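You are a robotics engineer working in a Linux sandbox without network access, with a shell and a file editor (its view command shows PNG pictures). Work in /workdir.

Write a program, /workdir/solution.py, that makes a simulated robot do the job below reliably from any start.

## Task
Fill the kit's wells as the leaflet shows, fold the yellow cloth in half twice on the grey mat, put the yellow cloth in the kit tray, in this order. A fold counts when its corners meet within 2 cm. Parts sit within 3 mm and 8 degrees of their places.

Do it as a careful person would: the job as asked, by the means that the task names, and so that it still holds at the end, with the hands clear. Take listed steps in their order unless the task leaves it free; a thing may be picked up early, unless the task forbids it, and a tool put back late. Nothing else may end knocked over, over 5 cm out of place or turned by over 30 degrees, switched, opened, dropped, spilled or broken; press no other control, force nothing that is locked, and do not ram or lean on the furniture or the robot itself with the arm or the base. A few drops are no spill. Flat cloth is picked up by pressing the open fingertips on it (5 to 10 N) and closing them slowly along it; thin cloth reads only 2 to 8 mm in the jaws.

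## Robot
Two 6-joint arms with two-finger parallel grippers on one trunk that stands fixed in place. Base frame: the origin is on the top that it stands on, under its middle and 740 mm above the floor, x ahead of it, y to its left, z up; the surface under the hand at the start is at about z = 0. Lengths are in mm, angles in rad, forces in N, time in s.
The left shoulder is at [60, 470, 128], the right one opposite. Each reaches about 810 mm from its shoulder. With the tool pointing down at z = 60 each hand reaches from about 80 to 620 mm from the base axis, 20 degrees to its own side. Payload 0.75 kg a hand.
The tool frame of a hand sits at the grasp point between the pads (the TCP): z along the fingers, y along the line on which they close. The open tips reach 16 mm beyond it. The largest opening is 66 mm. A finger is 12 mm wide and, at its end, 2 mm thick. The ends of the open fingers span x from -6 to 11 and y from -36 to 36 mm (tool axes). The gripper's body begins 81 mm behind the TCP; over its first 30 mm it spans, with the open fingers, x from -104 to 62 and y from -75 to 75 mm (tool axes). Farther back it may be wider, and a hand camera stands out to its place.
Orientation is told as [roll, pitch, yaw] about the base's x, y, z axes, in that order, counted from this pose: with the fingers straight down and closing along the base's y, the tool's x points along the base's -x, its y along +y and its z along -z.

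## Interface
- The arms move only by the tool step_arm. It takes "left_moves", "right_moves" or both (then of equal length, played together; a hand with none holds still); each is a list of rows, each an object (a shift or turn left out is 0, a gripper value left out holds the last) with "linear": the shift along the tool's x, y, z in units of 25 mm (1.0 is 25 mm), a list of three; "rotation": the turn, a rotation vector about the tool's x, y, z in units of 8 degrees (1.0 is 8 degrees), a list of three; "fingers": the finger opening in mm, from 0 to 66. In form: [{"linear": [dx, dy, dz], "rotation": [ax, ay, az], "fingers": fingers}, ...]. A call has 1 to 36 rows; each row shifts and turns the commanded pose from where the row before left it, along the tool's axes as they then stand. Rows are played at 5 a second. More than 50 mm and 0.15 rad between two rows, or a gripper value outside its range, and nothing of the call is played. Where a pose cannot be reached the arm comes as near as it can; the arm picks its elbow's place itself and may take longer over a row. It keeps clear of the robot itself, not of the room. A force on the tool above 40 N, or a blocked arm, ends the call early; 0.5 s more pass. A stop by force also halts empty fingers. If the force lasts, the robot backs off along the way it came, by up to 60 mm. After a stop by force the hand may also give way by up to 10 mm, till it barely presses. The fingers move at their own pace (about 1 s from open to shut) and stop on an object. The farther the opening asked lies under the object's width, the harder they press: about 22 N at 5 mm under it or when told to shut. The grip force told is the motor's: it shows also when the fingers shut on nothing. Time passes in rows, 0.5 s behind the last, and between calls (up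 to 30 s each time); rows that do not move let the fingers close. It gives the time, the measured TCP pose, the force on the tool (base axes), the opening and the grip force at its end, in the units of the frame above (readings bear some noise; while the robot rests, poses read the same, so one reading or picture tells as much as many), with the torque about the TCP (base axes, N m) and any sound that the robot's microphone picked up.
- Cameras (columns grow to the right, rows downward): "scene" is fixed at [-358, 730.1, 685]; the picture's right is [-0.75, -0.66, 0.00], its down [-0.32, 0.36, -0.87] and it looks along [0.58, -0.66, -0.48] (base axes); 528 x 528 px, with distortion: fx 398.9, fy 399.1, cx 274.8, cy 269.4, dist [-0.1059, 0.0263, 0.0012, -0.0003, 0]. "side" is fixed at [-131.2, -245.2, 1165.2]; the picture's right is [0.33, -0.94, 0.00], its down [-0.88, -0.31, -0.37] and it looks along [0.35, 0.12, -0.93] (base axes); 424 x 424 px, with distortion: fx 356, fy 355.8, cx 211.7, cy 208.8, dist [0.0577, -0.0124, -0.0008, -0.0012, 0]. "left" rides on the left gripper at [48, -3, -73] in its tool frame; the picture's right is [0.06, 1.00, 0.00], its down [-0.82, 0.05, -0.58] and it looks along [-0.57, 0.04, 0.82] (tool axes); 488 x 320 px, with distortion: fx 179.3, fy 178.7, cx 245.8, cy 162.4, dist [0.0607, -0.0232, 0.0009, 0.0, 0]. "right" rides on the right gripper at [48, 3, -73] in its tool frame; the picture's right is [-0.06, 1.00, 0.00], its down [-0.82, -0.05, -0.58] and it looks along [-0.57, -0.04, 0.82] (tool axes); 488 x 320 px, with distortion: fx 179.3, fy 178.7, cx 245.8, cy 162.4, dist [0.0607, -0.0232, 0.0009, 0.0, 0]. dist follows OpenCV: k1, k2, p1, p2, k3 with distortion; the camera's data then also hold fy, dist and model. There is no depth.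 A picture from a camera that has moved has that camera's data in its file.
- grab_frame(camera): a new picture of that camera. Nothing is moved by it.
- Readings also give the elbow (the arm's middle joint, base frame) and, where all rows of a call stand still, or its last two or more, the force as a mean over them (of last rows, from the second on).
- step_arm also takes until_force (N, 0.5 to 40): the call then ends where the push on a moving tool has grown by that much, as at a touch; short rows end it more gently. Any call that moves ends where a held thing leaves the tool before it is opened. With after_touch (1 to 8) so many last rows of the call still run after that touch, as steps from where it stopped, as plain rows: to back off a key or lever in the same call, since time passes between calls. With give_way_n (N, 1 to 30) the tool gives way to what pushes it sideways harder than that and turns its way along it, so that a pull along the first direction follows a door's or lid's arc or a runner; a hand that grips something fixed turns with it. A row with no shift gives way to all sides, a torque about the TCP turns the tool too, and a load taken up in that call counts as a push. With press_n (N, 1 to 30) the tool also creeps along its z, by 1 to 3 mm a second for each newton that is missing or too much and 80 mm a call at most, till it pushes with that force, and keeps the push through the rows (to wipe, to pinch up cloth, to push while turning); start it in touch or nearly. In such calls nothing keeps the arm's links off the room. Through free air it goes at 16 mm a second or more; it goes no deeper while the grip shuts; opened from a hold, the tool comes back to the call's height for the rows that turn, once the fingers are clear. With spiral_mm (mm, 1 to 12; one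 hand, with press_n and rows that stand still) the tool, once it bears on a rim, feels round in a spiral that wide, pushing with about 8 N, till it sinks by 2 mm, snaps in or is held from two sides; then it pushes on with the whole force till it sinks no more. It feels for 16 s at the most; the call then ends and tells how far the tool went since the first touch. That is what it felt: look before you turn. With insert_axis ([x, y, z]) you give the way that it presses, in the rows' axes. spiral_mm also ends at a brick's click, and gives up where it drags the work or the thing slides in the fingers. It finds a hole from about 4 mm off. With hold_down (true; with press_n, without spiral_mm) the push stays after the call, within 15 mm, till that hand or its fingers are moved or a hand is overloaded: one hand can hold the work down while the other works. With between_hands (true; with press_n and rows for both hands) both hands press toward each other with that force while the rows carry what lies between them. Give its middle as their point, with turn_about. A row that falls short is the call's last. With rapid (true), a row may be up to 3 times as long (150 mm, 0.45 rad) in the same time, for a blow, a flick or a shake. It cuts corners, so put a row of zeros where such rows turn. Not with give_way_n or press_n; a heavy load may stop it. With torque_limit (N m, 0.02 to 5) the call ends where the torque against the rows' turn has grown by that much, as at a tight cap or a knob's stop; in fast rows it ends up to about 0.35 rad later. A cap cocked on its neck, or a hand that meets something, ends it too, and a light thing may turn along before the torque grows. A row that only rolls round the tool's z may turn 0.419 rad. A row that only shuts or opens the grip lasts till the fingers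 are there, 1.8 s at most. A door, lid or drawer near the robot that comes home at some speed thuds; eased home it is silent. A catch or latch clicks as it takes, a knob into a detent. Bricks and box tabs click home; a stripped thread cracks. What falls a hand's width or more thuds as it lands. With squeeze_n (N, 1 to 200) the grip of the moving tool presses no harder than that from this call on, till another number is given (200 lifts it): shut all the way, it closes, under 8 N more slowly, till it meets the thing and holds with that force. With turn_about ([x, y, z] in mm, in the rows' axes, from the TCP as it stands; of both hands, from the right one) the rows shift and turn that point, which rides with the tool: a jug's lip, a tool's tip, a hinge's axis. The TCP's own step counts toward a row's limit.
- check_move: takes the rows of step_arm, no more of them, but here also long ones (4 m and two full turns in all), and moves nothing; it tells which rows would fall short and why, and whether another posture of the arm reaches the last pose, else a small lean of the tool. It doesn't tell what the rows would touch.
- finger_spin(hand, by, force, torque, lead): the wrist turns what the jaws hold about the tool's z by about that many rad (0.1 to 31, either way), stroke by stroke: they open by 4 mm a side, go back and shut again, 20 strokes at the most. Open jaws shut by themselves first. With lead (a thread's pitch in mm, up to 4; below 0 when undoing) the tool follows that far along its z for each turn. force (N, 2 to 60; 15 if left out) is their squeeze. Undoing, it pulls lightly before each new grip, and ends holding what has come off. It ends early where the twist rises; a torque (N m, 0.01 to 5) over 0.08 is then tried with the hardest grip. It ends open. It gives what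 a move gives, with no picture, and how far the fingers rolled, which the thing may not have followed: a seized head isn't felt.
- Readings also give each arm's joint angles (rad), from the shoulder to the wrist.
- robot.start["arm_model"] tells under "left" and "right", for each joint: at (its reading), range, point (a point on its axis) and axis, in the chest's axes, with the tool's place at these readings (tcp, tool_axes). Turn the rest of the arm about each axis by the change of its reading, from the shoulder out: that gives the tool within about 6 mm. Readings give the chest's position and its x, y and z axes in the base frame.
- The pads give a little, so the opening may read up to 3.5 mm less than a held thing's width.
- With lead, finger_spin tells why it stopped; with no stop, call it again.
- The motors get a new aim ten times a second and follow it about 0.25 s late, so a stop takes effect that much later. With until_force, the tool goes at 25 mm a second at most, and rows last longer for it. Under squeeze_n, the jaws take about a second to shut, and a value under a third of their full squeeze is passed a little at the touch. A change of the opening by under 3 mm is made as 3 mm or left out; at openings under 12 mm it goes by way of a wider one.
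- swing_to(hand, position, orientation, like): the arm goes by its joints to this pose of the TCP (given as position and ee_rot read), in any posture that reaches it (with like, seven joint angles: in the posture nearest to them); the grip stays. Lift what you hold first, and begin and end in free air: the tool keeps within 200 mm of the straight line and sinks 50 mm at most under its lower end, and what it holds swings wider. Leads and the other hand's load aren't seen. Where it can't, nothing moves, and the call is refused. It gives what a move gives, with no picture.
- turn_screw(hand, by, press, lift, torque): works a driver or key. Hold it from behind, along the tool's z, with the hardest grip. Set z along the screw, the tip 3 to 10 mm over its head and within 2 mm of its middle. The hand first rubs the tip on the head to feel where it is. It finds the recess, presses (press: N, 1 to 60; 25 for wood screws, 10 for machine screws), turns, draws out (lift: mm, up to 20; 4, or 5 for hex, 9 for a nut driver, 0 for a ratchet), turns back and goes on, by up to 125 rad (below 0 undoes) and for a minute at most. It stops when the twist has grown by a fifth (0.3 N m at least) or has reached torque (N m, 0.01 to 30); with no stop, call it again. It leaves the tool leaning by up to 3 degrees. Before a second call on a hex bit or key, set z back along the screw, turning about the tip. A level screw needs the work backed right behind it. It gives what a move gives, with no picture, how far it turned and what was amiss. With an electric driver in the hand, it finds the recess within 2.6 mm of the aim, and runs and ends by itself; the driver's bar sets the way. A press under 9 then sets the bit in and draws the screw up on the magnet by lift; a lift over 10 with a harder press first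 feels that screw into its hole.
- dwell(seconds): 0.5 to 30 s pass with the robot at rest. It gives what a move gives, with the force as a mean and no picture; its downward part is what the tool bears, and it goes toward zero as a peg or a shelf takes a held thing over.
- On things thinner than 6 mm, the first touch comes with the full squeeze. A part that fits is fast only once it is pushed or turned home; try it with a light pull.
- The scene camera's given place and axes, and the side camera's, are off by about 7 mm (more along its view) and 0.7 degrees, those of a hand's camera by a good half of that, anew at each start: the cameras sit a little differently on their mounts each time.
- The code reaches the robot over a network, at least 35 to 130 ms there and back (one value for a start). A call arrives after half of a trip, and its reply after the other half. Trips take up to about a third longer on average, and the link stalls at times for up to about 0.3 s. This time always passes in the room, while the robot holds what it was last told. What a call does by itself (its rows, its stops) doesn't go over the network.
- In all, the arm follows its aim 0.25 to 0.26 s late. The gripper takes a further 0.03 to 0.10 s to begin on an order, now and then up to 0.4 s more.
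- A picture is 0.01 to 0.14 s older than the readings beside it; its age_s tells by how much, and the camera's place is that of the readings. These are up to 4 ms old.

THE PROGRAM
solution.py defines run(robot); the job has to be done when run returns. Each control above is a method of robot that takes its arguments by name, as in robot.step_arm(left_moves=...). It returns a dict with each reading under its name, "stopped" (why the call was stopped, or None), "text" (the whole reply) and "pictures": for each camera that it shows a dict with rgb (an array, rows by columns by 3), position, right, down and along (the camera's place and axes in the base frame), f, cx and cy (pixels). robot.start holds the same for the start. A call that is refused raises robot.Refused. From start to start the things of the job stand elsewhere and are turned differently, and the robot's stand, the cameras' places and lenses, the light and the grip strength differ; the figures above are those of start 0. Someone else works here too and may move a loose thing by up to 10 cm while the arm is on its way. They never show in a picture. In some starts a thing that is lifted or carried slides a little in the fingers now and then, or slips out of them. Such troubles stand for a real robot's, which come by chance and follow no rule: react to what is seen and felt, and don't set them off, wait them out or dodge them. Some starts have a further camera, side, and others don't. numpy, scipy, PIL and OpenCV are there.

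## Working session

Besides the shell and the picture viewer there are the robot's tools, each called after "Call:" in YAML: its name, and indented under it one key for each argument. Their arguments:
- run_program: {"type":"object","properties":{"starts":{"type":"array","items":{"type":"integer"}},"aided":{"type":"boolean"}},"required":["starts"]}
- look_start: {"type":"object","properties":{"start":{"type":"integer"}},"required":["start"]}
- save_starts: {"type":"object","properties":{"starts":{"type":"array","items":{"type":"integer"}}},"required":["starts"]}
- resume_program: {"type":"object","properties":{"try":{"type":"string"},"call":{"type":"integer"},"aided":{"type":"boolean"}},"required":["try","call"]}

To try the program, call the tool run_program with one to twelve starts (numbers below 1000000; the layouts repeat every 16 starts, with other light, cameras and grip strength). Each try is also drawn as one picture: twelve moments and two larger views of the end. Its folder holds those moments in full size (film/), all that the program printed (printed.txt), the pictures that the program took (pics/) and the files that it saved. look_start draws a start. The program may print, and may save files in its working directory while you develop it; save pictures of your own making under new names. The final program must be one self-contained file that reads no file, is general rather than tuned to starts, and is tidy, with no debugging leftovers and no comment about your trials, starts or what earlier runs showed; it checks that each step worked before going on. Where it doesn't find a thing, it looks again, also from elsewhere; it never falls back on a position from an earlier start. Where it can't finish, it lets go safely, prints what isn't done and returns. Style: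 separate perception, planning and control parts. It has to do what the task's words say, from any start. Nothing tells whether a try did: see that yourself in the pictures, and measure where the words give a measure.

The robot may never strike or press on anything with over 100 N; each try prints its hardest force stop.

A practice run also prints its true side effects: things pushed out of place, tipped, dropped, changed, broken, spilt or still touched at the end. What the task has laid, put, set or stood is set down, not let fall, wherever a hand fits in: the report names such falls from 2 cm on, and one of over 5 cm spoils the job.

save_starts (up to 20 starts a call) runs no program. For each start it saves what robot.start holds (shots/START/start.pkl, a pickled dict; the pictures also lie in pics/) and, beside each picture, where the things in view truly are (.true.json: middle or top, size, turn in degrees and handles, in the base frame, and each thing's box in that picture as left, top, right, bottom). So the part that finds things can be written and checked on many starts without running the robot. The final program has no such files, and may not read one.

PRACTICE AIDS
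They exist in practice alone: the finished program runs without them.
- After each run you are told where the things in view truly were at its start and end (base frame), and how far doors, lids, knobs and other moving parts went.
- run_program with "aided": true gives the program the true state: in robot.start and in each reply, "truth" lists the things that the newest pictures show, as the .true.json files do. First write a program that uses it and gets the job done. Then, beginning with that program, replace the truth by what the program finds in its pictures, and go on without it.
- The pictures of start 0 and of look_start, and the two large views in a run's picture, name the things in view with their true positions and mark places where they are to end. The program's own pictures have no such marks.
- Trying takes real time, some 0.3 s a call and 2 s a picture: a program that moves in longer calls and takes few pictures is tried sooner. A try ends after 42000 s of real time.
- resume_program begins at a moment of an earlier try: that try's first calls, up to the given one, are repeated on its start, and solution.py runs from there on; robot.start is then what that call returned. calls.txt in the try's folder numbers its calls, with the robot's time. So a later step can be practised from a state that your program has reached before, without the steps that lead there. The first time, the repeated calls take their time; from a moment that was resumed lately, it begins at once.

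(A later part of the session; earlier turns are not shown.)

```bash
cd /workdir; for s in $(seq 199 210); do echo == $s; grep -hE "VARIANT|rolls|not clear|STOP|second fold pinch|STACK|RESULT" runs/044_start$s/log.txt | cut -c1-170; done
```

```text
== 199
[0 0s] VARIANT {'right': 16, 'left': 16} 36
[174 255s] STOP stopped in row 4 (left hand): the held thing left the tool; the commanded pose is now the measured one
[189 284s] RESULT first fold pairs [4, 7, 295, 296, 297, 298] C [[-136, 147, 5], [-129, -148, 8], [-128, -148, 4], [-130, 149, 3]] 11.0 | seen 49 [148, 149, 292, 297] 1.3
[206 319s] second fold pinch [[-115, -85, 5], [115, -86, 7], [115, -86, 4], [-118, -84, 4]] [[3, -58, 14], [2, 59, 17]] [4.5, 4.8] 36.0
[207 323s] rolls {'left': [38, 38, 0, 0, 0, 0], 'right': [38, 18, 18, 0, 0, 0]}
[208 324s] STACK hang 36.2 [[10, -5, 3], [-18, 11, -1], [-23, 7, 10]] [-239, -69, 27] 172.0
[209 329s] STACK base 14.7 [[8, -2, -2], [-6, 1, 4], [-3, 0, 5]] [-118, -85, 3] 35.0
[211 335s] STACK hang 35.0 [[5, 2, -1], [-21, 13, 0], [-26, 7, 15]] [-248, -72, 30] 170.0
[212 339s] STACK left60 11.4 [[3, 6, -2], [-4, 0, 5], [1, -2, 6]] [-117, -88, 3] 36.0
[214 345s] STACK hang 37.7 [[3, 2, 0], [-30, 15, 0], [-32, 12, 10]] [-239, -84, 30] 167.0
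[215 349s] STACK both45 12.9 [[7, 1, -1], [-5, 1, 5], [1, 0, 6]] [-117, -90, 2] 36.0
[217 356s] STACK hang 35.8 [[6, 4, -2], [-21, 12, 2], [-24, 6, 18]] [-255, -76, 35] 169.0
[218 360s] STACK left80 12.2 [[4, 4, -2], [-4, -1, 5], [4, -3, 6]] [-117, -88, 3] 34.0
[219 364s] not clear left0
[220 366s] STACK hang 29.7 [[6, 2, 2], [-22, 11, 2], [-21, 10, 12]] [-240, -75, 26] 169.0
[221 369s] STACK fast 15.2 [[9, 3, -1], [-2, -5, 5], [2, -5, 6]] [-122, -82, 2] 33.0
[223 374s] STACK hang 29.6 [[5, 2, 3], [-21, 11, 1], [-22, 8, 15]] [-242, -73, 24] 169.0
[224 381s] STACK slow 15.2 [[10, 2, -1], [-1, -6, 5], [8, -10, 6]] [-129, -76, 2] 32.0
[226 386s] STACK hang 32.5 [[3, 1, 6], [-22, 13, 2], [-25, 6, 20]] [-244, -69, 21] 169.0
[227 390s] STACK landed 20.9 [[14, -2, 0], [-2, -5, 5], [13, -15, 6]] [-134, -71, 1] 31.0
[241 407s] RESULT second fold pairs [7, 12, 14, 17, 18, 19] C [[-122, -77, 7], [-120, -67, 1], [-133, -63, 1], [-136, -67, 6]] 27.0 | seen 26 [148, 153, 156, 163] 3.8 9.3
[241 407s] STACK left 19.0 [[13, -4, 0], [-3, -4, 5], [11, -14, 6]] [-133, -63, 1] 27.0
== 200
[0 0s] VARIANT {'right': 28, 'left': 14} 44
[193 289s] not clear between
[221 338s] RESULT first fold pairs [2, 4, 294, 296, 297, 298] C [[-131, 150, 4], [-129, -145, 5], [-130, -146, 4], [-129, 152, 2]] 12.0 | seen 48 [146, 147, 292, 302] 2.7
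[242 383s] second fold pinch [[-98, -86, 4], [129, -48, 4], [132, -51, 3], [-101, -86, 2]] [[-1, -53, 13], [2, 53, 18]] [4.2, 5.2] 35.0
[243 387s] rolls {'right': [38, 18, 18, 0, 0, 0], 'left': [18, 18, 0, 0, 0, 0]}
[244 388s] STACK hang 64.7 [[14, 0, 6], [-34, -25, 37], [-34, -25, 42]] [-223, -50, 12] 177.0
[245 392s] STACK base 52.0 [[6, -1, -1], [27, -40, -1], [31, -42, 1]] [-133, -49, 2] 36.0
[247 398s] STACK hang 58.7 [[11, -1, 2], [-24, -24, 37], [-20, -27, 45]] [-250, -43, 14] 172.0
[248 403s] STACK left60 52.1 [[6, -1, -1], [30, -37, 0], [34, -39, 2]] [-134, -51, 2] 34.0
[250 409s] STACK hang 56.1 [[5, 0, 2], [-26, -19, 42], [-26, -20, 44]] [-249, -50, 11] 170.0
[251 413s] STACK both45 50.0 [[5, -1, -1], [30, -39, 0], [32, -39, 2]] [-136, -47, 2] 35.0
[252 417s] not clear left80
[252 417s] not clear left0
[253 419s] STACK hang 55.2 [[10, -1, 2], [-24, -19, 40], [-26, -18, 41]] [-239, -52, 16] 179.0
[254 422s] STACK fast 53.0 [[11, -4, -1], [34, -40, 0], [33, -39, 1]] [-138, -49, 2] 36.0
[256 428s] STACK hang 54.2 [[10, -3, 4], [-23, -21, 42], [-25, -21, 42]] [-241, -48, 14] 178.0
[257 434s] STACK slow 53.1 [[12, -5, -1], [35, -40, 0], [34, -39, 1]] [-139, -50, 2] 35.0
[259 439s] STACK hang 51.2 [[10, -3, 4], [-19, -21, 41], [-21, -20, 41]] [-241, -52, 14] 178.0
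[260 443s] STACK landed 52.2 [[10, -3, -1], [35, -38, 0], [34, -37, 1]] [-138, -51, 2] 36.0
[274 462s] RESULT second fold pairs [2, 9, 45, 46, 51, 52] C [[-96, -83, 4], [-121, -46, 1], [-130, -45, 2], [-96, -85, 2]] 22.0 | seen 27 [141, 145, 156, 190] 13.3 16.6 
[274 462s] STACK left 52.0 [[8, -1, -1], [34, -40, 0], [34, -38, 2]] [-130, -52, 2] 22.0
== 201
[0 0s] VARIANT {'right': 16, 'left': 16} 36
[163 248s] RESULT first fold pairs [5, 10, 293, 294, 298, 299] C [[-136, 144, 4], [-128, -150, 10], [-129, -149, 5], [-128, 149, 1]] 12.0 | seen 49 [147, 149, 294, 298] 1
[184 287s] second fold pinch [[-113, -88, 4], [118, -84, 10], [119, -86, 5], [-119, -84, 1]] [[1, -56, 13], [3, 58, 17]] [8.2, 4.4] 32.0
[185 291s] rolls {'left': [38, 38, 0, 0, 0, 0], 'right': [38, 18, 18, 0, 0, 0]}
[186 292s] STACK hang 38.1 [[11, 0, 5], [-8, 1, 2], [-21, -7, 23]] [-234, -68, 19] 171.0
[187 297s] STACK base 35.8 [[24, -9, 0], [-1, -2, 1], [27, -23, 3]] [-140, -66, 1] 34.0
[189 303s] STACK hang 46.9 [[8, -7, 17], [-4, 3, 3], [-19, -18, 39]] [-254, -58, 13] 168.0
[190 308s] STACK left60 40.0 [[24, -8, 0], [-1, -1, 2], [30, -26, 2]] [-145, -63, 1] 33.0
[192 313s] STACK hang 49.3 [[13, -9, 22], [-2, 5, 1], [-16, -15, 44]] [-259, -69, 10] 167.0
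[193 318s] STACK both45 45.2 [[31, -18, 0], [-2, 2, 1], [33, -26, 3]] [-150, -61, 1] 31.0
[195 324s] STACK hang 59.5 [[15, -9, 19], [-3, 5, 2], [-20, -18, 53]] [-268, -60, 16] 167.0
[196 329s] STACK left80 56.9 [[40, -29, 0], [1, -1, 2], [42, -38, 0]] [-162, -47, 1] 33.0
[197 333s] not clear left0
[198 335s] STACK hang 105.6 [[-57, -38, 28], [-4, 3, 0], [-87, -43, 42]] [-178, -32, 1] 171.0
[199 338s] STACK fast 131.1 [[58, -96, 0], [0, 6, 4], [61, -110, 1]] [-179, 20, 1] 32.0
[201 344s] STACK hang 125.3 [[-36, -89, 29], [-1, 5, 0], [-56, -99, 43]] [-204, 21, 1] 172.0
[202 350s] STACK slow 149.2 [[59, -127, 0], [1, 1, 2], [62, -135, 3]] [-180, 49, 1] 37.0
[204 355s] STACK hang 148.5 [[-44, -124, 26], [-4, 2, 2], [-59, -131, 38]] [-202, 58, 1] 169.0
[205 360s] STACK landed 136.9 [[60, -118, 0], [-1, -1, 3], [60, -123, 2]] [-180, 42, 1] 33.0
[219 378s] RESULT second fold pairs [2, 4, 131, 131, 132, 132] C [[-119, -71, 3], [-118, -71, 1], [-171, 49, 1], [-173, 48, 4]] 33.0 | seen 30 [134, 144, 178, 202] 28.6 4
[219 378s] STACK left 131.9 [[53, -121, 0], [-2, -1, 3], [52, -121, 2]] [-171, 49, 1] 33.0
== 202
[0 0s] VARIANT {'right': 28, 'left': 14} 44
[70 109s] not clear between
[70 109s] not clear between
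[102 152s] not clear between
[102 152s] not clear between
== 203
[0 0s] VARIANT {'right': 16, 'left': 16} 36
[152 222s] RESULT first fold pairs [7, 7, 296, 296, 299, 299] C [[-136, 147, 4], [-130, -148, 10], [-130, -148, 3], [-131, 151, 1]] 11.0 | seen 49 [146, 149, 293, 299] 1.
[169 256s] second fold pinch [[-96, -96, 4], [118, -84, 10], [124, -83, 4], [-101, -93, 1]] [[-1, -58, 11], [2, 58, 16]] [4.3, 4.3] 40.0
[170 261s] rolls {'left': [38, 38, 0, 0, 0, 0], 'right': [38, 18, 18, 0, 0, 0]}
[171 262s] STACK hang 53.3 [[25, -7, 11], [-1, -17, 35], [-11, -21, 48]] [-253, -65, 16] 178.0
[172 266s] STACK base 42.7 [[16, -6, 0], [33, -18, 1], [37, -21, 4]] [-132, -77, 1] 40.0
[174 272s] STACK hang 64.0 [[18, -7, 9], [-8, -18, 39], [-22, -18, 57]] [-263, -61, 17] 170.0
[175 277s] STACK left60 49.4 [[13, 6, 0], [36, -23, 0], [42, -25, 2]] [-134, -73, 1] 41.0
[177 283s] STACK hang 57.6 [[25, -6, 8], [8, -13, 39], [-1, -17, 55]] [-270, -69, 19] 173.0
[178 287s] STACK both45 51.0 [[15, -1, 0], [39, -21, 0], [45, -23, 2]] [-136, -73, 1] 40.0
[180 294s] STACK hang 80.2 [[25, -3, 2], [-12, -13, 50], [-17, -16, 69]] [-276, -65, 28] 164.0
[181 298s] STACK left80 55.1 [[16, 1, 0], [43, -24, 0], [49, -26, 3]] [-136, -74, 1] 39.0
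[182 302s] not clear left0
[183 304s] STACK hang 58.3 [[24, -7, 8], [5, -19, 40], [-5, -21, 54]] [-265, -60, 16] 175.0
[184 307s] STACK fast 52.0 [[17, -3, 0], [39, -22, 0], [46, -24, 4]] [-139, -74, 1] 39.0
[186 312s] STACK hang 58.7 [[24, -5, 9], [3, -17, 41], [-11, -16, 55]] [-263, -64, 16] 176.0
[187 319s] STACK slow 50.6 [[17, -3, 0], [39, -19, 0], [46, -22, 3]] [-136, -75, 1] 40.0
[189 324s] STACK hang 50.0 [[19, -5, 9], [-2, -8, 36], [-11, -9, 48]] [-256, -65, 14] 175.0
[190 328s] STACK landed 48.0 [[18, -4, 0], [38, -18, 0], [44, -19, 3]] [-138, -74, 1] 40.0
[204 347s] RESULT second fold pairs [6, 18, 23, 29, 41, 46] C [[-82, -104, 3], [-106, -88, 1], [-124, -84, 1], [-87, -101, 1]] 25.0 | seen 26 [145, 146, 167, 170] 11.3 18
[204 347s] STACK left 46.1 [[18, -4, 0], [37, -17, 0], [42, -20, 2]] [-124, -84, 1] 25.0
== 204
[0 0s] VARIANT {'right': 28, 'left': 14} 44
[103 160s] not clear between
[206 328s] RESULT first fold pairs [3, 5, 295, 296, 298, 299] C [[-134, 144, 2], [-124, -150, 6], [-126, -152, 4], [-130, 147, 1]] 11.0 | seen 50 [150, 150, 299, 300] 0.9
== 205
[0 0s] VARIANT {'right': 16, 'left': 16} 36
[191 307s] RESULT first fold pairs [4, 9, 291, 293, 298, 299] C [[-114, -151, 5], [-115, -150, 1], [-128, 148, 2], [-132, 141, 7]] 12.0 | seen 49 [146, 149, 294, 303] 2.2
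[213 348s] second fold pinch [[112, -85, 5], [112, -88, 2], [-120, -84, 2], [-112, -84, 6]] [[0, -54, 16], [2, 56, 21]] [4.2, 4.6] 38.0
[214 352s] rolls {'left': [38, 38, 0, 0, 0, 0], 'right': [38, 18, 18, 0, 0, 0]}
[215 353s] STACK hang 30.8 [[0, -3, 5], [-16, -1, 1], [-27, 2, 15]] [-231, -70, 28] 175.0
[216 358s] STACK base 16.1 [[12, -2, -1], [-4, -3, 2], [2, -1, 9]] [-112, -90, 2] 36.0
[218 364s] STACK hang 32.4 [[1, 2, 4], [-18, 2, 2], [-25, 2, 20]] [-242, -73, 28] 173.0
[219 369s] STACK left60 13.6 [[9, 1, -1], [-3, -2, 2], [9, -2, 8]] [-117, -88, 2] 36.0
[221 374s] STACK hang 30.9 [[2, 4, 4], [-17, 4, -1], [-24, 10, 16]] [-242, -84, 28] 171.0
[222 379s] STACK both45 16.4 [[11, -1, -1], [-4, 0, 2], [12, -1, 7]] [-128, -84, 2] 33.0
[224 386s] STACK hang 39.8 [[3, 6, 0], [-17, 3, 2], [-25, 3, 28]] [-252, -78, 34] 172.0
[225 390s] STACK left80 16.8 [[9, 0, -1], [-4, -1, 2], [12, -2, 6]] [-126, -80, 2] 33.0
[226 394s] not clear left0
[227 396s] STACK hang 34.2 [[1, 1, 8], [-15, 2, 2], [-23, 2, 25]] [-238, -75, 22] 171.0
[228 399s] STACK fast 21.4 [[19, -6, 0], [-2, -2, 2], [17, -6, 7]] [-135, -78, 1] 33.0
[230 405s] STACK hang 31.9 [[2, -1, 9], [-14, 4, 2], [-20, 2, 25]] [-245, -74, 22] 172.0
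[231 411s] STACK slow 23.0 [[21, -7, -1], [-2, -1, 2], [17, -6, 5]] [-135, -76, 2] 32.0
[233 417s] STACK hang 31.5 [[2, 0, 9], [-14, 4, 2], [-19, 3, 25]] [-245, -74, 23] 173.0
[234 421s] STACK landed 25.3 [[21, -8, -1], [-3, 0, 1], [16, -4, 5]] [-134, -77, 2] 33.0
[248 444s] RESULT second fold pairs [4, 10, 17, 20, 23, 26] C [[-112, -79, 1], [-133, -70, 2], [-136, -69, 3], [-118, -75, 8]] 26.0 | seen 26 [149, 151, 152, 166] 4.1 8.6
[248 444s] STACK left 26.5 [[21, -9, -1], [-3, 1, 1], [15, -5, 6]] [-133, -70, 2] 26.0
== 206
[0 0s] VARIANT {'right': 28, 'left': 14} 44
[72 112s] not clear between
[141 233s] STOP stopped in row 3 (left hand): the held thing left the tool; the commanded pose is now the measured one
[158 265s] RESULT first fold pairs [7, 11, 291, 297, 297, 302] C [[-131, -149, 10], [-130, -143, 1], [-129, 153, 1], [-133, 147, 1]] 12.0 | seen 49 [146, 148, 292, 303] 2
[175 298s] second fold pinch [[116, -79, 11], [113, -80, 1], [-116, -80, 1], [-96, -89, 1]] [[1, -53, 12], [2, 54, 14]] [3.9, 3.9] 37.0
[176 302s] rolls {'right': [38, 38, 38, 0, 0, 0], 'left': [18, 18, 0, 0, 0, 0]}
[177 304s] STACK hang 45.4 [[14, -5, 3], [-27, -1, 21], [-17, 9, -2]] [-234, -74, 32] 179.0
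[178 307s] STACK base 25.1 [[9, -5, -2], [16, -8, 3], [-7, 2, 1]] [-113, -90, 3] 38.0
[180 314s] STACK hang 54.2 [[5, 1, -6], [-35, -2, 30], [-22, 9, -2]] [-243, -77, 38] 172.0
[181 318s] STACK left60 23.6 [[5, 0, -3], [19, -9, 1], [-3, -2, 2]] [-108, -93, 4] 38.0
[182 322s] not clear both45
[182 322s] not clear left80
[184 335s] STACK hang 127.2 [[-8, 8, 11], [-45, -112, -10], [-4, 5, 11]] [-170, 38, 123] 184.0
[186 349s] STACK left0 62.6 [[31, -5, 0], [-24, -27, 4], [-28, -25, 6]] [-81, -58, 1] 38.0
[188 354s] STACK hang 54.7 [[17, -21, -1], [-36, -9, -1], [-33, -4, -7]] [-208, -64, 47] 177.0
[189 357s] STACK fast 19.8 [[-7, -18, -2], [-11, -16, 4], [-15, -10, 7]] [-94, -73, 3] 36.0
[191 362s] STACK hang 45.3 [[28, -14, -3], [-12, -2, 6], [-11, 9, -2]] [-239, -71, 42] 177.0
[192 369s] STACK slow 14.1 [[8, -5, -4], [6, -4, 1], [-2, 4, 1]] [-111, -85, 5] 39.0
[194 374s] STACK hang 45.6 [[20, -10, 0], [-18, 2, 11], [-16, 18, 0]] [-235, -76, 38] 177.0
[195 378s] STACK landed 16.2 [[7, -5, -6], [5, -4, 0], [-3, 7, 0]] [-111, -90, 7] 36.0
[209 397s] RESULT second fold pairs [6, 7, 9, 12, 15, 18] C [[-96, -83, 1], [-106, -77, 7], [-108, -71, 6], [-98, -82, 7]] 18.0 | seen 25 [148, 149, 151, 154] 1.9 6.5 ok
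[209 397s] STACK left 17.8 [[9, -6, -6], [7, -5, 0], [-3, 7, -1]] [-106, -84, 7] 18.0
== 207
[0 0s] VARIANT {'right': 16, 'left': 16} 36
[89 128s] not clear between
[105 155s] not clear between
[148 228s] RESULT first fold pairs [4, 9, 295, 296, 296, 298] C [[-137, 145, 3], [-127, -150, 14], [-129, -151, 5], [-133, 146, 2]] 14.0 | seen 49 [147, 149, 293, 297] 1.
[165 267s] second fold pinch [[-115, -86, 3], [110, -86, 15], [112, -92, 6], [-120, -83, 2]] [[-2, -59, 11], [4, 58, 17]] [5.2, 4.4] 39.0
[166 271s] rolls {'left': [38, 38, 0, 0, 0, 0], 'right': [38, 18, 18, 0, 0, 0]}
[167 272s] STACK hang 46.5 [[28, 4, 7], [-3, 5, 0], [-18, 4, 16]] [-242, -79, 31] 177.0
[168 277s] STACK base 32.3 [[22, 19, 0], [-4, 1, 4], [3, -4, 7]] [-118, -84, 1] 41.0
[170 283s] STACK hang 44.1 [[26, 16, 11], [-4, 3, 1], [-15, 2, 19]] [-255, -77, 33] 168.0
[171 287s] STACK left60 33.4 [[29, 15, 0], [1, -3, 4], [14, -10, 7]] [-130, -79, 1] 37.0
[173 293s] STACK hang 45.7 [[30, 15, 13], [-4, 5, 2], [-13, 2, 21]] [-259, -84, 30] 172.0
[174 297s] STACK both45 33.3 [[31, 10, 0], [0, 0, 5], [17, -9, 9]] [-133, -78, 1] 37.0
[176 304s] STACK hang 62.0 [[36, 16, 7], [-7, 3, 9], [-18, -1, 33]] [-269, -78, 36] 162.0
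[177 308s] STACK left80 33.7 [[30, 15, 0], [3, -3, 4], [21, -12, 6]] [-135, -77, 1] 37.0
[178 313s] not clear left0
[179 314s] STACK hang 50.7 [[33, 8, 17], [-6, 4, 3], [-15, -3, 27]] [-258, -72, 24] 173.0
[180 318s] STACK fast 36.0 [[34, 12, 0], [0, 0, 4], [19, -11, 7]] [-135, -78, 1] 35.0
[182 323s] STACK hang 49.1 [[32, 9, 17], [-5, 5, 4], [-14, -1, 28]] [-261, -73, 25] 174.0
[183 330s] STACK slow 36.3 [[34, 12, 0], [-1, 1, 4], [17, -9, 8]] [-135, -78, 1] 36.0
[185 335s] STACK hang 46.5 [[33, 10, 14], [-3, 7, 3], [-11, 0, 25]] [-260, -75, 27] 173.0
[186 339s] STACK landed 36.7 [[34, 13, 0], [1, 1, 4], [18, -10, 8]] [-135, -78, 1] 36.0
[200 356s] RESULT second fold pairs [4, 21, 22, 28, 35, 36] C [[-112, -77, 10], [-94, -58, 1], [-129, -66, 1], [-129, -66, 5]] 30.0 | seen 26 [148, 149, 152, 166] 3.4 8.6
[200 356s] STACK left 35.6 [[34, 8, 0], [0, 0, 4], [16, -11, 9]] [-129, -66, 1] 30.0
== 208
[0 0s] VARIANT {'right': 28, 'left': 14} 44
[131 186s] not clear between
[147 209s] not clear between
[252 375s] STOP stopped in row 2 (left hand): the held thing left the tool; the commanded pose is now the measured one
[268 407s] RESULT first fold pairs [3, 9, 292, 294, 296, 298] C [[-130, 145, 11], [-125, -149, 9], [-122, -153, 1], [-130, 143, 9]] 11.0 | seen 48 [144, 146, 297, 298] 0.
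[286 441s] second fold pinch [[-138, -58, 12], [114, -70, 9], [146, -54, 1], [-139, -60, 12]] [[3, -51, 13], [2, 48, 16]] [2.0, 2.0] 26.0
[287 445s] rolls {'left': [38, 38, 0, 0, 0, 0], 'right': [38, 18, 18, 0, 0, 0]}
[288 446s] STACK hang 189.5 [[-145, -119, 24], [-78, -32, 4], [-153, -76, 1]] [-83, 48, 1] 163.0
[289 450s] STACK base 134.0 [[-44, -127, 0], [-87, -5, 6], [-77, -98, 0]] [-71, 42, 1] 58.0
[291 456s] STACK hang 198.7 [[-154, -122, 26], [-76, -25, 1], [-150, -89, 6]] [-95, 57, 1] 165.0
[292 461s] STACK left60 147.1 [[-33, -132, 0], [-80, 7, 10], [-64, -102, 0]] [-87, 51, 1] 55.0
[294 466s] STACK hang 205.8 [[-154, -135, 25], [-79, -13, 0], [-153, -101, 0]] [-94, 61, 1] 155.0
[295 470s] STACK both45 177.0 [[-31, -138, 0], [-76, 33, 6], [-61, -107, 4]] [-92, 56, 1] 47.0
[297 477s] STACK hang 204.9 [[-156, -128, 34], [-73, 36, 3], [-161, -90, 11]] [-95, 54, 1] 164.0
[298 482s] STACK left80 190.9 [[-74, -132, 0], [-105, 56, 9], [-102, -105, 2]] [-50, 57, 1] 39.0
[299 486s] not clear left0
[300 487s] STACK hang 190.9 [[-129, -115, 27], [-64, 63, 0], [-147, -73, 3]] [-89, 46, 1] 166.0
[301 491s] STACK fast 195.4 [[-74, -129, 0], [-91, 65, 12], [-105, -98, 2]] [-50, 55, 1] 40.0
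[303 496s] STACK hang 208.0 [[-141, -117, 20], [-58, 73, 1], [-118, -82, 0]] [-85, 47, 1] 165.0
[304 502s] STACK slow 195.9 [[-81, -126, 0], [-91, 70, 9], [-111, -90, 1]] [-44, 50, 1] 40.0
[306 507s] STACK hang 213.7 [[-137, -107, 19], [-48, 86, 0], [-136, -67, 0]] [-89, 37, 1] 166.0
[307 512s] STACK landed 202.4 [[-77, -122, 0], [-88, 80, 6], [-105, -94, 0]] [-44, 41, 1] 37.0
[321 529s] RESULT second fold pairs [37, 119, 140, 145, 176, 203] C [[-147, -46, 2], [-122, -74, 1], [-44, 48, 1], [-130, 129, 7]] 37.0 | seen 32 [135, 149, 189, 265] 36.
[321 529s] STACK left 202.7 [[-78, -122, 0], [-87, 80, 6], [-103, -95, 1]] [-44, 41, 1] 37.0
== 209
[0 0s] VARIANT {'right': 16, 'left': 16} 36
[69 112s] not clear between
[69 112s] not clear between
[187 303s] RESULT first fold pairs [4, 5, 294, 297, 299, 301] C [[-130, 145, 2], [-118, -151, 5], [-117, -155, 4], [-134, 143, 1]] 9.0 | seen 49 [145, 149, 296, 301] 2.2 
[206 342s] second fold pinch [[-111, -88, 3], [115, -79, 4], [126, -79, 3], [-112, -92, 1]] [[-2, -58, 13], [0, 57, 20]] [8.6, 1.8] 40.0
[207 346s] rolls {'left': [38, 38, 0, 0, 0, 0], 'right': [38, 18, 18, 0, 0, 0]}
[208 347s] STACK hang 30.0 [[3, -2, 14], [-7, -18, 22], [-12, -6, 27]] [-228, -59, 16] 177.0
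[209 351s] STACK base 28.4 [[19, -8, 0], [17, -22, 0], [20, -20, 2]] [-131, -71, 1] 37.0
[211 358s] STACK hang 34.6 [[6, -2, 11], [-11, -22, 23], [-12, -13, 30]] [-243, -55, 17] 175.0
[212 362s] STACK left60 34.0 [[14, 1, 0], [20, -28, 0], [23, -24, 2]] [-122, -72, 1] 40.0
[214 368s] STACK hang 33.7 [[13, 3, 8], [3, -25, 23], [-4, -12, 24]] [-249, -65, 22] 172.0
[215 372s] STACK both45 36.0 [[15, 2, 0], [22, -28, 0], [22, -22, 2]] [-125, -73, 1] 39.0
[217 379s] STACK hang 42.3 [[21, 0, 2], [-3, -26, 25], [-7, -12, 28]] [-263, -54, 28] 173.0
[218 383s] STACK left80 39.0 [[16, 2, 0], [25, -30, 0], [26, -25, 2]] [-123, -74, 1] 38.0
[219 388s] not clear left0
[220 389s] STACK hang 36.7 [[6, 6, 11], [5, -26, 26], [-7, -13, 28]] [-242, -59, 19] 177.0
[221 393s] STACK fast 39.0 [[17, 1, 0], [25, -30, 0], [24, -24, 2]] [-121, -75, 1] 39.0
[223 398s] STACK hang 39.1 [[5, 4, 12], [4, -27, 28], [-6, -13, 29]] [-242, -59, 17] 176.0
[224 404s] STACK slow 40.0 [[16, 0, 0], [25, -31, 0], [24, -26, 2]] [-123, -74, 1] 39.0
[226 410s] STACK hang 39.5 [[4, 4, 12], [5, -26, 29], [-5, -15, 29]] [-242, -59, 17] 176.0
[227 414s] STACK landed 40.0 [[18, 0, 0], [26, -30, 0], [25, -24, 2]] [-123, -76, 1] 39.0
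[241 433s] RESULT second fold pairs [5, 17, 27, 31, 34, 39] C [[-85, -113, 2], [-90, -87, 1], [-107, -88, 1], [-82, -117, 1]] 17.0 | seen 26 [139, 151, 156, 181] 9.4 15.4
[241 433s] STACK left 39.1 [[17, 1, 0], [25, -30, 0], [22, -26, 1]] [-107, -88, 1] 17.0
== 210
[0 0s] VARIANT {'right': 28, 'left': 14} 44
[189 293s] RESULT first fold pairs [3, 4, 295, 295, 298, 298] C [[-134, 148, 3], [-132, -147, 8], [-134, -150, 5], [-132, 148, 1]] 11.0 | seen 49 [146, 149, 293, 300] 1.5
[206 328s] second fold pinch [[-119, -75, 3], [110, -83, 7], [112, -86, 5], [-120, -76, 1]] [[-1, -53, 10], [3, 53, 15]] [4.4, 3.9] 36.0
[207 332s] rolls {'left': [38, 38, 0, 0, 0, 0], 'right': [38, 18, 18, 0, 0, 0]}
[208 334s] STACK hang 24.6 [[15, 2, 2], [-6, 5, -2], [-8, 9, 9]] [-232, -85, 32] 172.0
[209 338s] STACK base 16.4 [[8, 0, 0], [-8, 3, 2], [-7, 5, 4]] [-109, -95, 1] 36.0
[211 345s] STACK hang 27.2 [[14, 2, -2], [-7, 1, 4], [-7, 3, 15]] [-253, -79, 33] 166.0
[212 349s] STACK left60 16.1 [[11, -2, 0], [-5, -2, 3], [-1, -1, 6]] [-114, -89, 1] 36.0
[214 355s] STACK hang 42.6 [[32, 1, -1], [-6, 3, 5], [-6, 10, 14]] [-255, -93, 38] 170.0
[215 359s] STACK both45 15.9 [[13, -1, 0], [-2, 0, 3], [2, 0, 7]] [-115, -89, 1] 36.0
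[217 366s] STACK hang 46.0 [[21, 5, -4], [-8, -4, 16], [-7, 1, 32]] [-261, -83, 38] 166.0
[218 370s] STACK left80 18.8 [[13, 1, 0], [10, -10, 3], [16, -9, 4]] [-118, -86, 1] 37.0
[219 374s] not clear left0
[220 376s] STACK hang 26.0 [[10, 6, 2], [-10, 0, 8], [-11, 9, 17]] [-243, -83, 28] 172.0
[221 379s] STACK fast 16.3 [[14, 3, 0], [2, -7, 3], [6, -7, 5]] [-118, -86, 1] 37.0
[223 384s] STACK hang 23.9 [[13, 8, 1], [-4, -1, 6], [-6, 8, 16]] [-248, -83, 29] 172.0
[224 391s] STACK slow 17.7 [[12, 8, 0], [1, -6, 3], [6, -4, 5]] [-118, -87, 1] 38.0
[226 396s] STACK hang 25.0 [[12, 9, 2], [-7, 1, 6], [-8, 9, 17]] [-246, -83, 29] 173.0
[227 400s] STACK landed 16.4 [[12, 7, 0], [1, -4, 3], [6, -3, 5]] [-118, -87, 1] 37.0
[241 419s] RESULT second fold pairs [5, 5, 7, 12, 14, 16] C [[-102, -84, 6], [-93, -78, 1], [-106, -82, 1], [-106, -86, 4]] 18.0 | seen 25 [145, 148, 151, 154] 2.8 2.5 ok
[241 419s] STACK left 16.3 [[13, 5, 0], [-1, -4, 3], [4, -2, 5]] [-106, -89, 1] 18.0
```

```bash
cd /workdir && cat dev/packets.py; sed -n 1,217p src/30_views.py
```

```text
import sys; sys.path.insert(0,'/workdir/dev')
from orth import *
# packets.py cols RUN...: the packets after the second fold, turned into their place's frame (x to the right)
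def one(run):
    L,sc,vs=calibrated(run); off=L['keep']['off']; out=[]
    for tag,a,b in L['keep']['looks']:
        if tag!='second fold': continue
        t=L['calls'][b-1]['truth']['yellow cloth']; C=off(np.array(t['own_corners'])); pl=PACKET_PLACES[0]; mid=pl([-50,0,0]); half,cell=170,.6
        im=top([v for v in vs if a<=v.index<b],mid,half,cell).astype(float); y=(im[...,0]+im[...,1])/2-im[...,2]>50
        lo,hi=np.percentile(im[y][:,1],[1,99.5]); g=np.clip((im[...,1]-lo)/(hi-lo),0,1)*215+40
        im=np.where(y[...,None],g[...,None]*[1,1,.6],im*.35).astype(np.uint8).copy()
        px=lambda c:((mid+half-c)[[1,0]]/cell).astype(int)
        for j,c in enumerate(C): cv2.circle(im,tuple(px(c)),3,(255,0,0) if c[2]>C[:,2].min() else (0,0,255),1)
        for yy in (-54,59): cv2.circle(im,tuple(px(pl([0,yy,0]))),4,(0,160,0),-1)
        n=im.shape[0]; im=cv2.warpAffine(im,cv2.getRotationMatrix2D((n/2,n/2),128-90,1),(n,n))[n//2-175:n//2+175,n//2-175:n//2+175]
        out.append((im,f"{run[9:]} {pdist(C).max():.0f} t{t['top_z']:.0f}"))
    return out
r=sum((one(x) for x in sys.argv[2:]),[]); sheet([x[0] for x in r],int(sys.argv[1]),labels=[x[1] for x in r])


# ======================================================================================
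# Perception: pictures
# ======================================================================================

class View:
    """A picture with its lens and the best known pose of its camera."""

    def __init__(self, picture):
        self.rgb = np.asarray(picture["rgb"], np.float32)
        self.focal = np.array([picture["f"], picture.get("fy", picture["f"])], float)
        self.centre = np.array([picture["cx"], picture["cy"]], float)
        self.distortion = np.array(picture.get("dist", np.zeros(5)), float)
        axes = Rotation.from_matrix(np.array([picture["right"], picture["down"], picture["along"]]).T)
        self.pose = self.read_pose = Pose(picture["position"], axes.as_matrix())
        self.hidden = np.zeros(self.rgb.shape[:2], np.uint8)
        self.hand = self.joints = self.gap = None
        self._colours = {}

    def project(self, points, pose=None):
        """Pixels of points; those behind the camera land far outside the picture."""
        local = (pose or self.pose).inverse()(points)
        depth = np.maximum(local[..., 2], 1e-3)
        x, y = local[..., 0] / depth, local[..., 1] / depth
        k1, k2, p1, p2, k3 = self.distortion
        bx, by = np.clip(x, -2, 2), np.clip(y, -2, 2)
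        r2 = np.minimum(x * x + y * y, 3.2)
        gain = 1 + r2 * (k1 + r2 * (k2 + r2 * k3))
        return self.centre + self.focal * np.stack([x * gain + 2 * p1 * bx * by + p2 * (r2 + 2 * bx * bx),
                                                    y * gain + p1 * (r2 + 2 * by * by) + 2 * p2 * bx * by], -1)

    def hide(self, points, pose=None, border=3):
        """Marks the outline of a convex thing as hiding what lies behind it."""
        pixels = np.clip(self.project(points, pose), -3000, 3000).astype(np.int32)
        hull = cv2.convexHull(pixels)
        cv2.fillConvexPoly(self.hidden, hull, 1)
        cv2.polylines(self.hidden, [hull], True, 1, 2 * border)

    def hide_small(self, points, radius):
        """Marks balls of this radius round the points as hiding what lies behind them."""
        depths = self.pose.inverse()(points)[:, 2]
        for pixel, depth in zip(self.project(points[depths > 30]), depths[depths > 30]):
            cv2.circle(self.hidden, tuple(np.clip(pixel, -999, 999).astype(int).tolist()), int(self.focal[0] * radius / depth) + 1, 1, -1)

    def hide_fingers(self, mount, border=3, least_x=-np.inf):
        """Starts the hidden area anew with the hand's fingers, as far as they lie beyond least_x."""
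        self.hidden = np.zeros_like(self.hidden)
        for side, piece in itertools.product((1, -1), np.maximum(FINGER_PIECES, [least_x, -np.inf, -np.inf])):
            self.hide((piece + self.gap / 2 * Y) * [1, side, 1], mount, border)

    def lookup(self, image, pixels):
        """The image's values at these pixels, and whether each is in the picture and not hidden."""
        height, width = self.hidden.shape
        u, v = np.rint(np.clip(pixels[..., 0], 0, width - 1)).astype(int), np.rint(np.clip(pixels[..., 1], 0, height - 1)).astype(int)
        seen = (u > 0) & (u < width - 1) & (v > 0) & (v < height - 1) & (self.hidden[v, u] == 0)
        return image[v, u], seen

    @property
    def balanced(self):
        """The picture with its colour cast and brightness taken out, the grey mat being 1."""
        if "balanced" not in self._colours:
            colours, seen = self.lookup(self.rgb, self.project(grid(range(0, 440, 15), range(-500, 380, 15), [0])))
            grey = seen & (np.ptp(colours, axis=1) < 0.25 * colours.max(1)) & (colours.mean(1) > 70)
            samples = colours[grey & (colours.max(1) < 248)], colours[grey]
            mat = next((np.median(sample, 0) for sample in samples if len(sample) > 20), np.array([135, 135, 145]))
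            self._colours["balanced"] = (self.rgb / mat).astype(np.float32)
        return self._colours["balanced"]

    @property
    def yellowness(self):
        """About 1 on the cloth and 0 on the mat, and in proportion where the two blend."""
        r, g, b = np.moveaxis(self.balanced, -1, 0)
        light = cv2.GaussianBlur((r + g + b) / 3, (0, 0), 1.5) + 0.1
        return cv2.GaussianBlur((g - b - 2 * np.maximum(r - g - 0.35 * light, 0) - 2 * np.maximum(g - r - 0.1 * light, 0)) / light, (0, 0), 0.5)

    def colour(self, name):
        """A map from -1 to 1 of how much each pixel is of the named colour; "not blue" and such work too."""
        if name.startswith("not "):
            return -self.colour(name[4:])
        if name not in self._colours:
            r, g, b = np.moveaxis(cv2.GaussianBlur(self.balanced, (0, 0), 0.7), -1, 0)
            light = (r + g + b) / 3
            tests = COLOURS[name](r / (light + 0.1), g / (light + 0.1), b / (light + 0.1), light)
            self._colours[name] = np.clip(np.min(tests, 0) / 0.08, -1, 1).astype(np.float32)
        return self._colours[name]


# Each colour is a list of tests that must be positive, on the shares of r, g and b and on the lightness.
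COLOURS = {
    "blue": lambda r, g, b, light: [b - r - 0.33, g - r - 0.08, b - g, light - 0.3],
    "wood": lambda r, g, b, light: [r - b - 0.22, 0.7 - (r - b), light - 0.75],
    "mat": lambda r, g, b, light: [0.16 - abs(r - b), 0.16 - abs(g - b), light - 0.62, 1.28 - light],
    "white": lambda r, g, b, light: [0.3 - abs(r - b), light - 1.28],
    "dark": lambda r, g, b, light: [0.3 - abs(r - b), 0.58 - light],
    "black": lambda r, g, b, light: [0.3 - abs(r - b), 0.3 * (0.45 - light)],
    "yellow": lambda r, g, b, light: [g - b - 0.45, 0.42 - (r - g), r - g + 0.1],
    "orange": lambda r, g, b, light: [r - g - 0.42, g - b - 0.12],
    "red": lambda r, g, b, light: [r - g - 0.35, 0.15 - abs(g - b)],
    "green": lambda r, g, b, light: [g - r - 0.25, g - b - 0.05],
    "purple": lambda r, g, b, light: [b - g - 0.28, r - g - 0.05],
}


def likeness(view, template, place):
    """How well a view agrees with a template, a list of (colour, points), for each of many places.

    place maps the template's points to an array of places by points by 3.
    """
    total = 0
    for colour, points in template:
        values, seen = view.lookup(view.colour(colour), view.project(place(points)))
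        total = total + (values * seen).sum(-1)
    return total


def likeness_on_table(views, template, places):
    """The same summed over views, for places given as rows of x, y and yaw."""
    forward = heading(places[:, 2])[:, None]
    left, origin = np.cross(Z, forward), (places * [1, 1, 0])[:, None]
    spread = {id(p): origin + p[:, :1] * forward + p[:, 1:2] * left + p[:, 2:] * Z for _, p in template}
    return sum((likeness(view, template, lambda points: spread[id(points)]) for view in views), np.zeros(len(places)))


def search_table(views, template, xs, ys, yaws, tries=1):
    """The best place of a template: on a grid, then on a finer grid round each of the best few."""
    places, results = grid(xs, ys, yaws), []
    steps = np.array([axis[1] - axis[0] for axis in (xs, ys, yaws)])
    coarse = likeness_on_table(views, template, places)
    for _ in range(tries):
        best = places[coarse.argmax()]
        coarse[(abs(places - best) < 1.5 * steps).all(1)] = -np.inf
        near = best + steps * grid(*[np.linspace(-1, 1, 9)] * 3)
        scores = likeness_on_table(views, template, near)
        results.append((scores.max(), near[scores >= scores.max() - 0.02 * abs(scores.max())].mean(0)))
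    return placed(*max(results, key=lambda result: result[0])[1])


@dataclass
class Edge:
    """Points on an edge of a thing, each with the edge's direction and a direction out of the thing."""
    points: np.ndarray
    along: np.ndarray
    outward: np.ndarray

    @staticmethod
    def line(start, end, outward, count):
        points = np.linspace(start, end, count)
        return Edge(points, np.tile(unit(points[-1] - points[0]), (count, 1)), np.tile(outward, (count, 1)))

    @staticmethod
    def circle(centre, radius, angles):
        outward = heading(angles)
        return Edge(centre + radius * outward, np.cross(Z, outward), outward)

    @staticmethod
    def joined(edges):
        return Edge(*(np.concatenate([getattr(e, name) for e in edges]) for name in ("points", "along", "outward")))


@dataclass
class Sighting:
    """Where a view shows the points of an edge; only the offset across the edge is known."""
    points: np.ndarray
    pixels: np.ndarray
    across: np.ndarray

    def misses(self, view, camera):
        """Offsets in pixels, were the camera at this pose in the edge's own frame."""
        return ((view.project(self.points, camera) - self.pixels) * self.across).sum(1)

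    @staticmethod
    def joined(sightings):
        return Sighting(*(np.concatenate([getattr(s, name) for s in sightings]) for name in ("points", "pixels", "across")))


def sight(view, camera, edge, image, reach, least_step, use_hidden=False):
    """Finds, within reach pixels of each point of an edge, where the image falls most steeply outward.

    In an image with several channels any change of colour counts.
    """
    pixels = view.project(edge.points, camera)
    seen = view.lookup(view.hidden, pixels)[1] | use_hidden
    edge, pixels = Edge(edge.points[seen], edge.along[seen], edge.outward[seen]), pixels[seen]
    along = unit(view.project(edge.points + 0.1 * edge.along, camera) - pixels)
    across = along[:, ::-1] * [-1, 1]
    across *= np.sign(((view.project(edge.points + 0.1 * edge.outward, camera) - pixels) * across).sum(1))[:, None]
    offsets = np.arange(-reach - 0.75, reach + 0.76, 0.25)
    spots = (pixels[:, None, None] + offsets[:, None, None] * across[:, None, None]
             + np.array([-1, 0, 1])[:, None] * along[:, None, None])
    profile = np.stack([map_coordinates(channel, [spots[..., 1], spots[..., 0]], order=1, mode="nearest").mean(2)
                        for channel in np.moveaxis(np.atleast_3d(image), -1, 0)], -1)
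    step, offsets = profile[:, :-6] - profile[:, 6:], offsets[3:-3]
    step = step[..., 0] if image.ndim == 2 else norm(step)
    peak, height = step.argmax(1), step.max(1)
    weight = np.maximum(step - height[:, None] / 2, 0) * (abs(offsets - offsets[peak, None]) < 1.6) + 1e-9
    found = pixels + across * (weight @ offsets / weight.sum(1))[:, None]
    good = (height > least_step) & (peak > 0) & (peak < len(offsets) - 1) & (view.lookup(view.hidden, found)[1] | use_hidden)
    return Sighting(edge.points[good], found[good], across[good])


def track(views, sighter, place, spread, reaches):
    """Fits a thing's pose, place(unknowns), to its edges; gives it and the count of edge points that agree."""
    def misses(x):
        frame = place(x).inverse()
        return np.concatenate([seen.misses(view, frame * view.pose) for view, seen in zip(views, found)])

    x = np.zeros(len(spread))
    for reach in reaches:
        found = [sighter(view, place(x).inverse() * view.pose, reach) for view in views]
        x = robust_fit(misses, x, 0, np.array(spread, float), reach / 6, rounds=3)
    return place(x), int((abs(misses(x)) < 0.7).sum())


def on_table(pose):
    """The ways in which a thing can move on the table: along x, along y and in yaw."""
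    return lambda x: pose.nudged(np.array([x[0], x[1], 0, 0, 0, x[2]]))
```

```bash
cd /workdir && python3 dev/packets.py 5 042_start186 042_start184 042_start175 042_start179 042_start181 042_start183 042_start176 042_start177 042_start182 042_start185 042_start180 043_start193 043_start190
```

```text
(no output)
```

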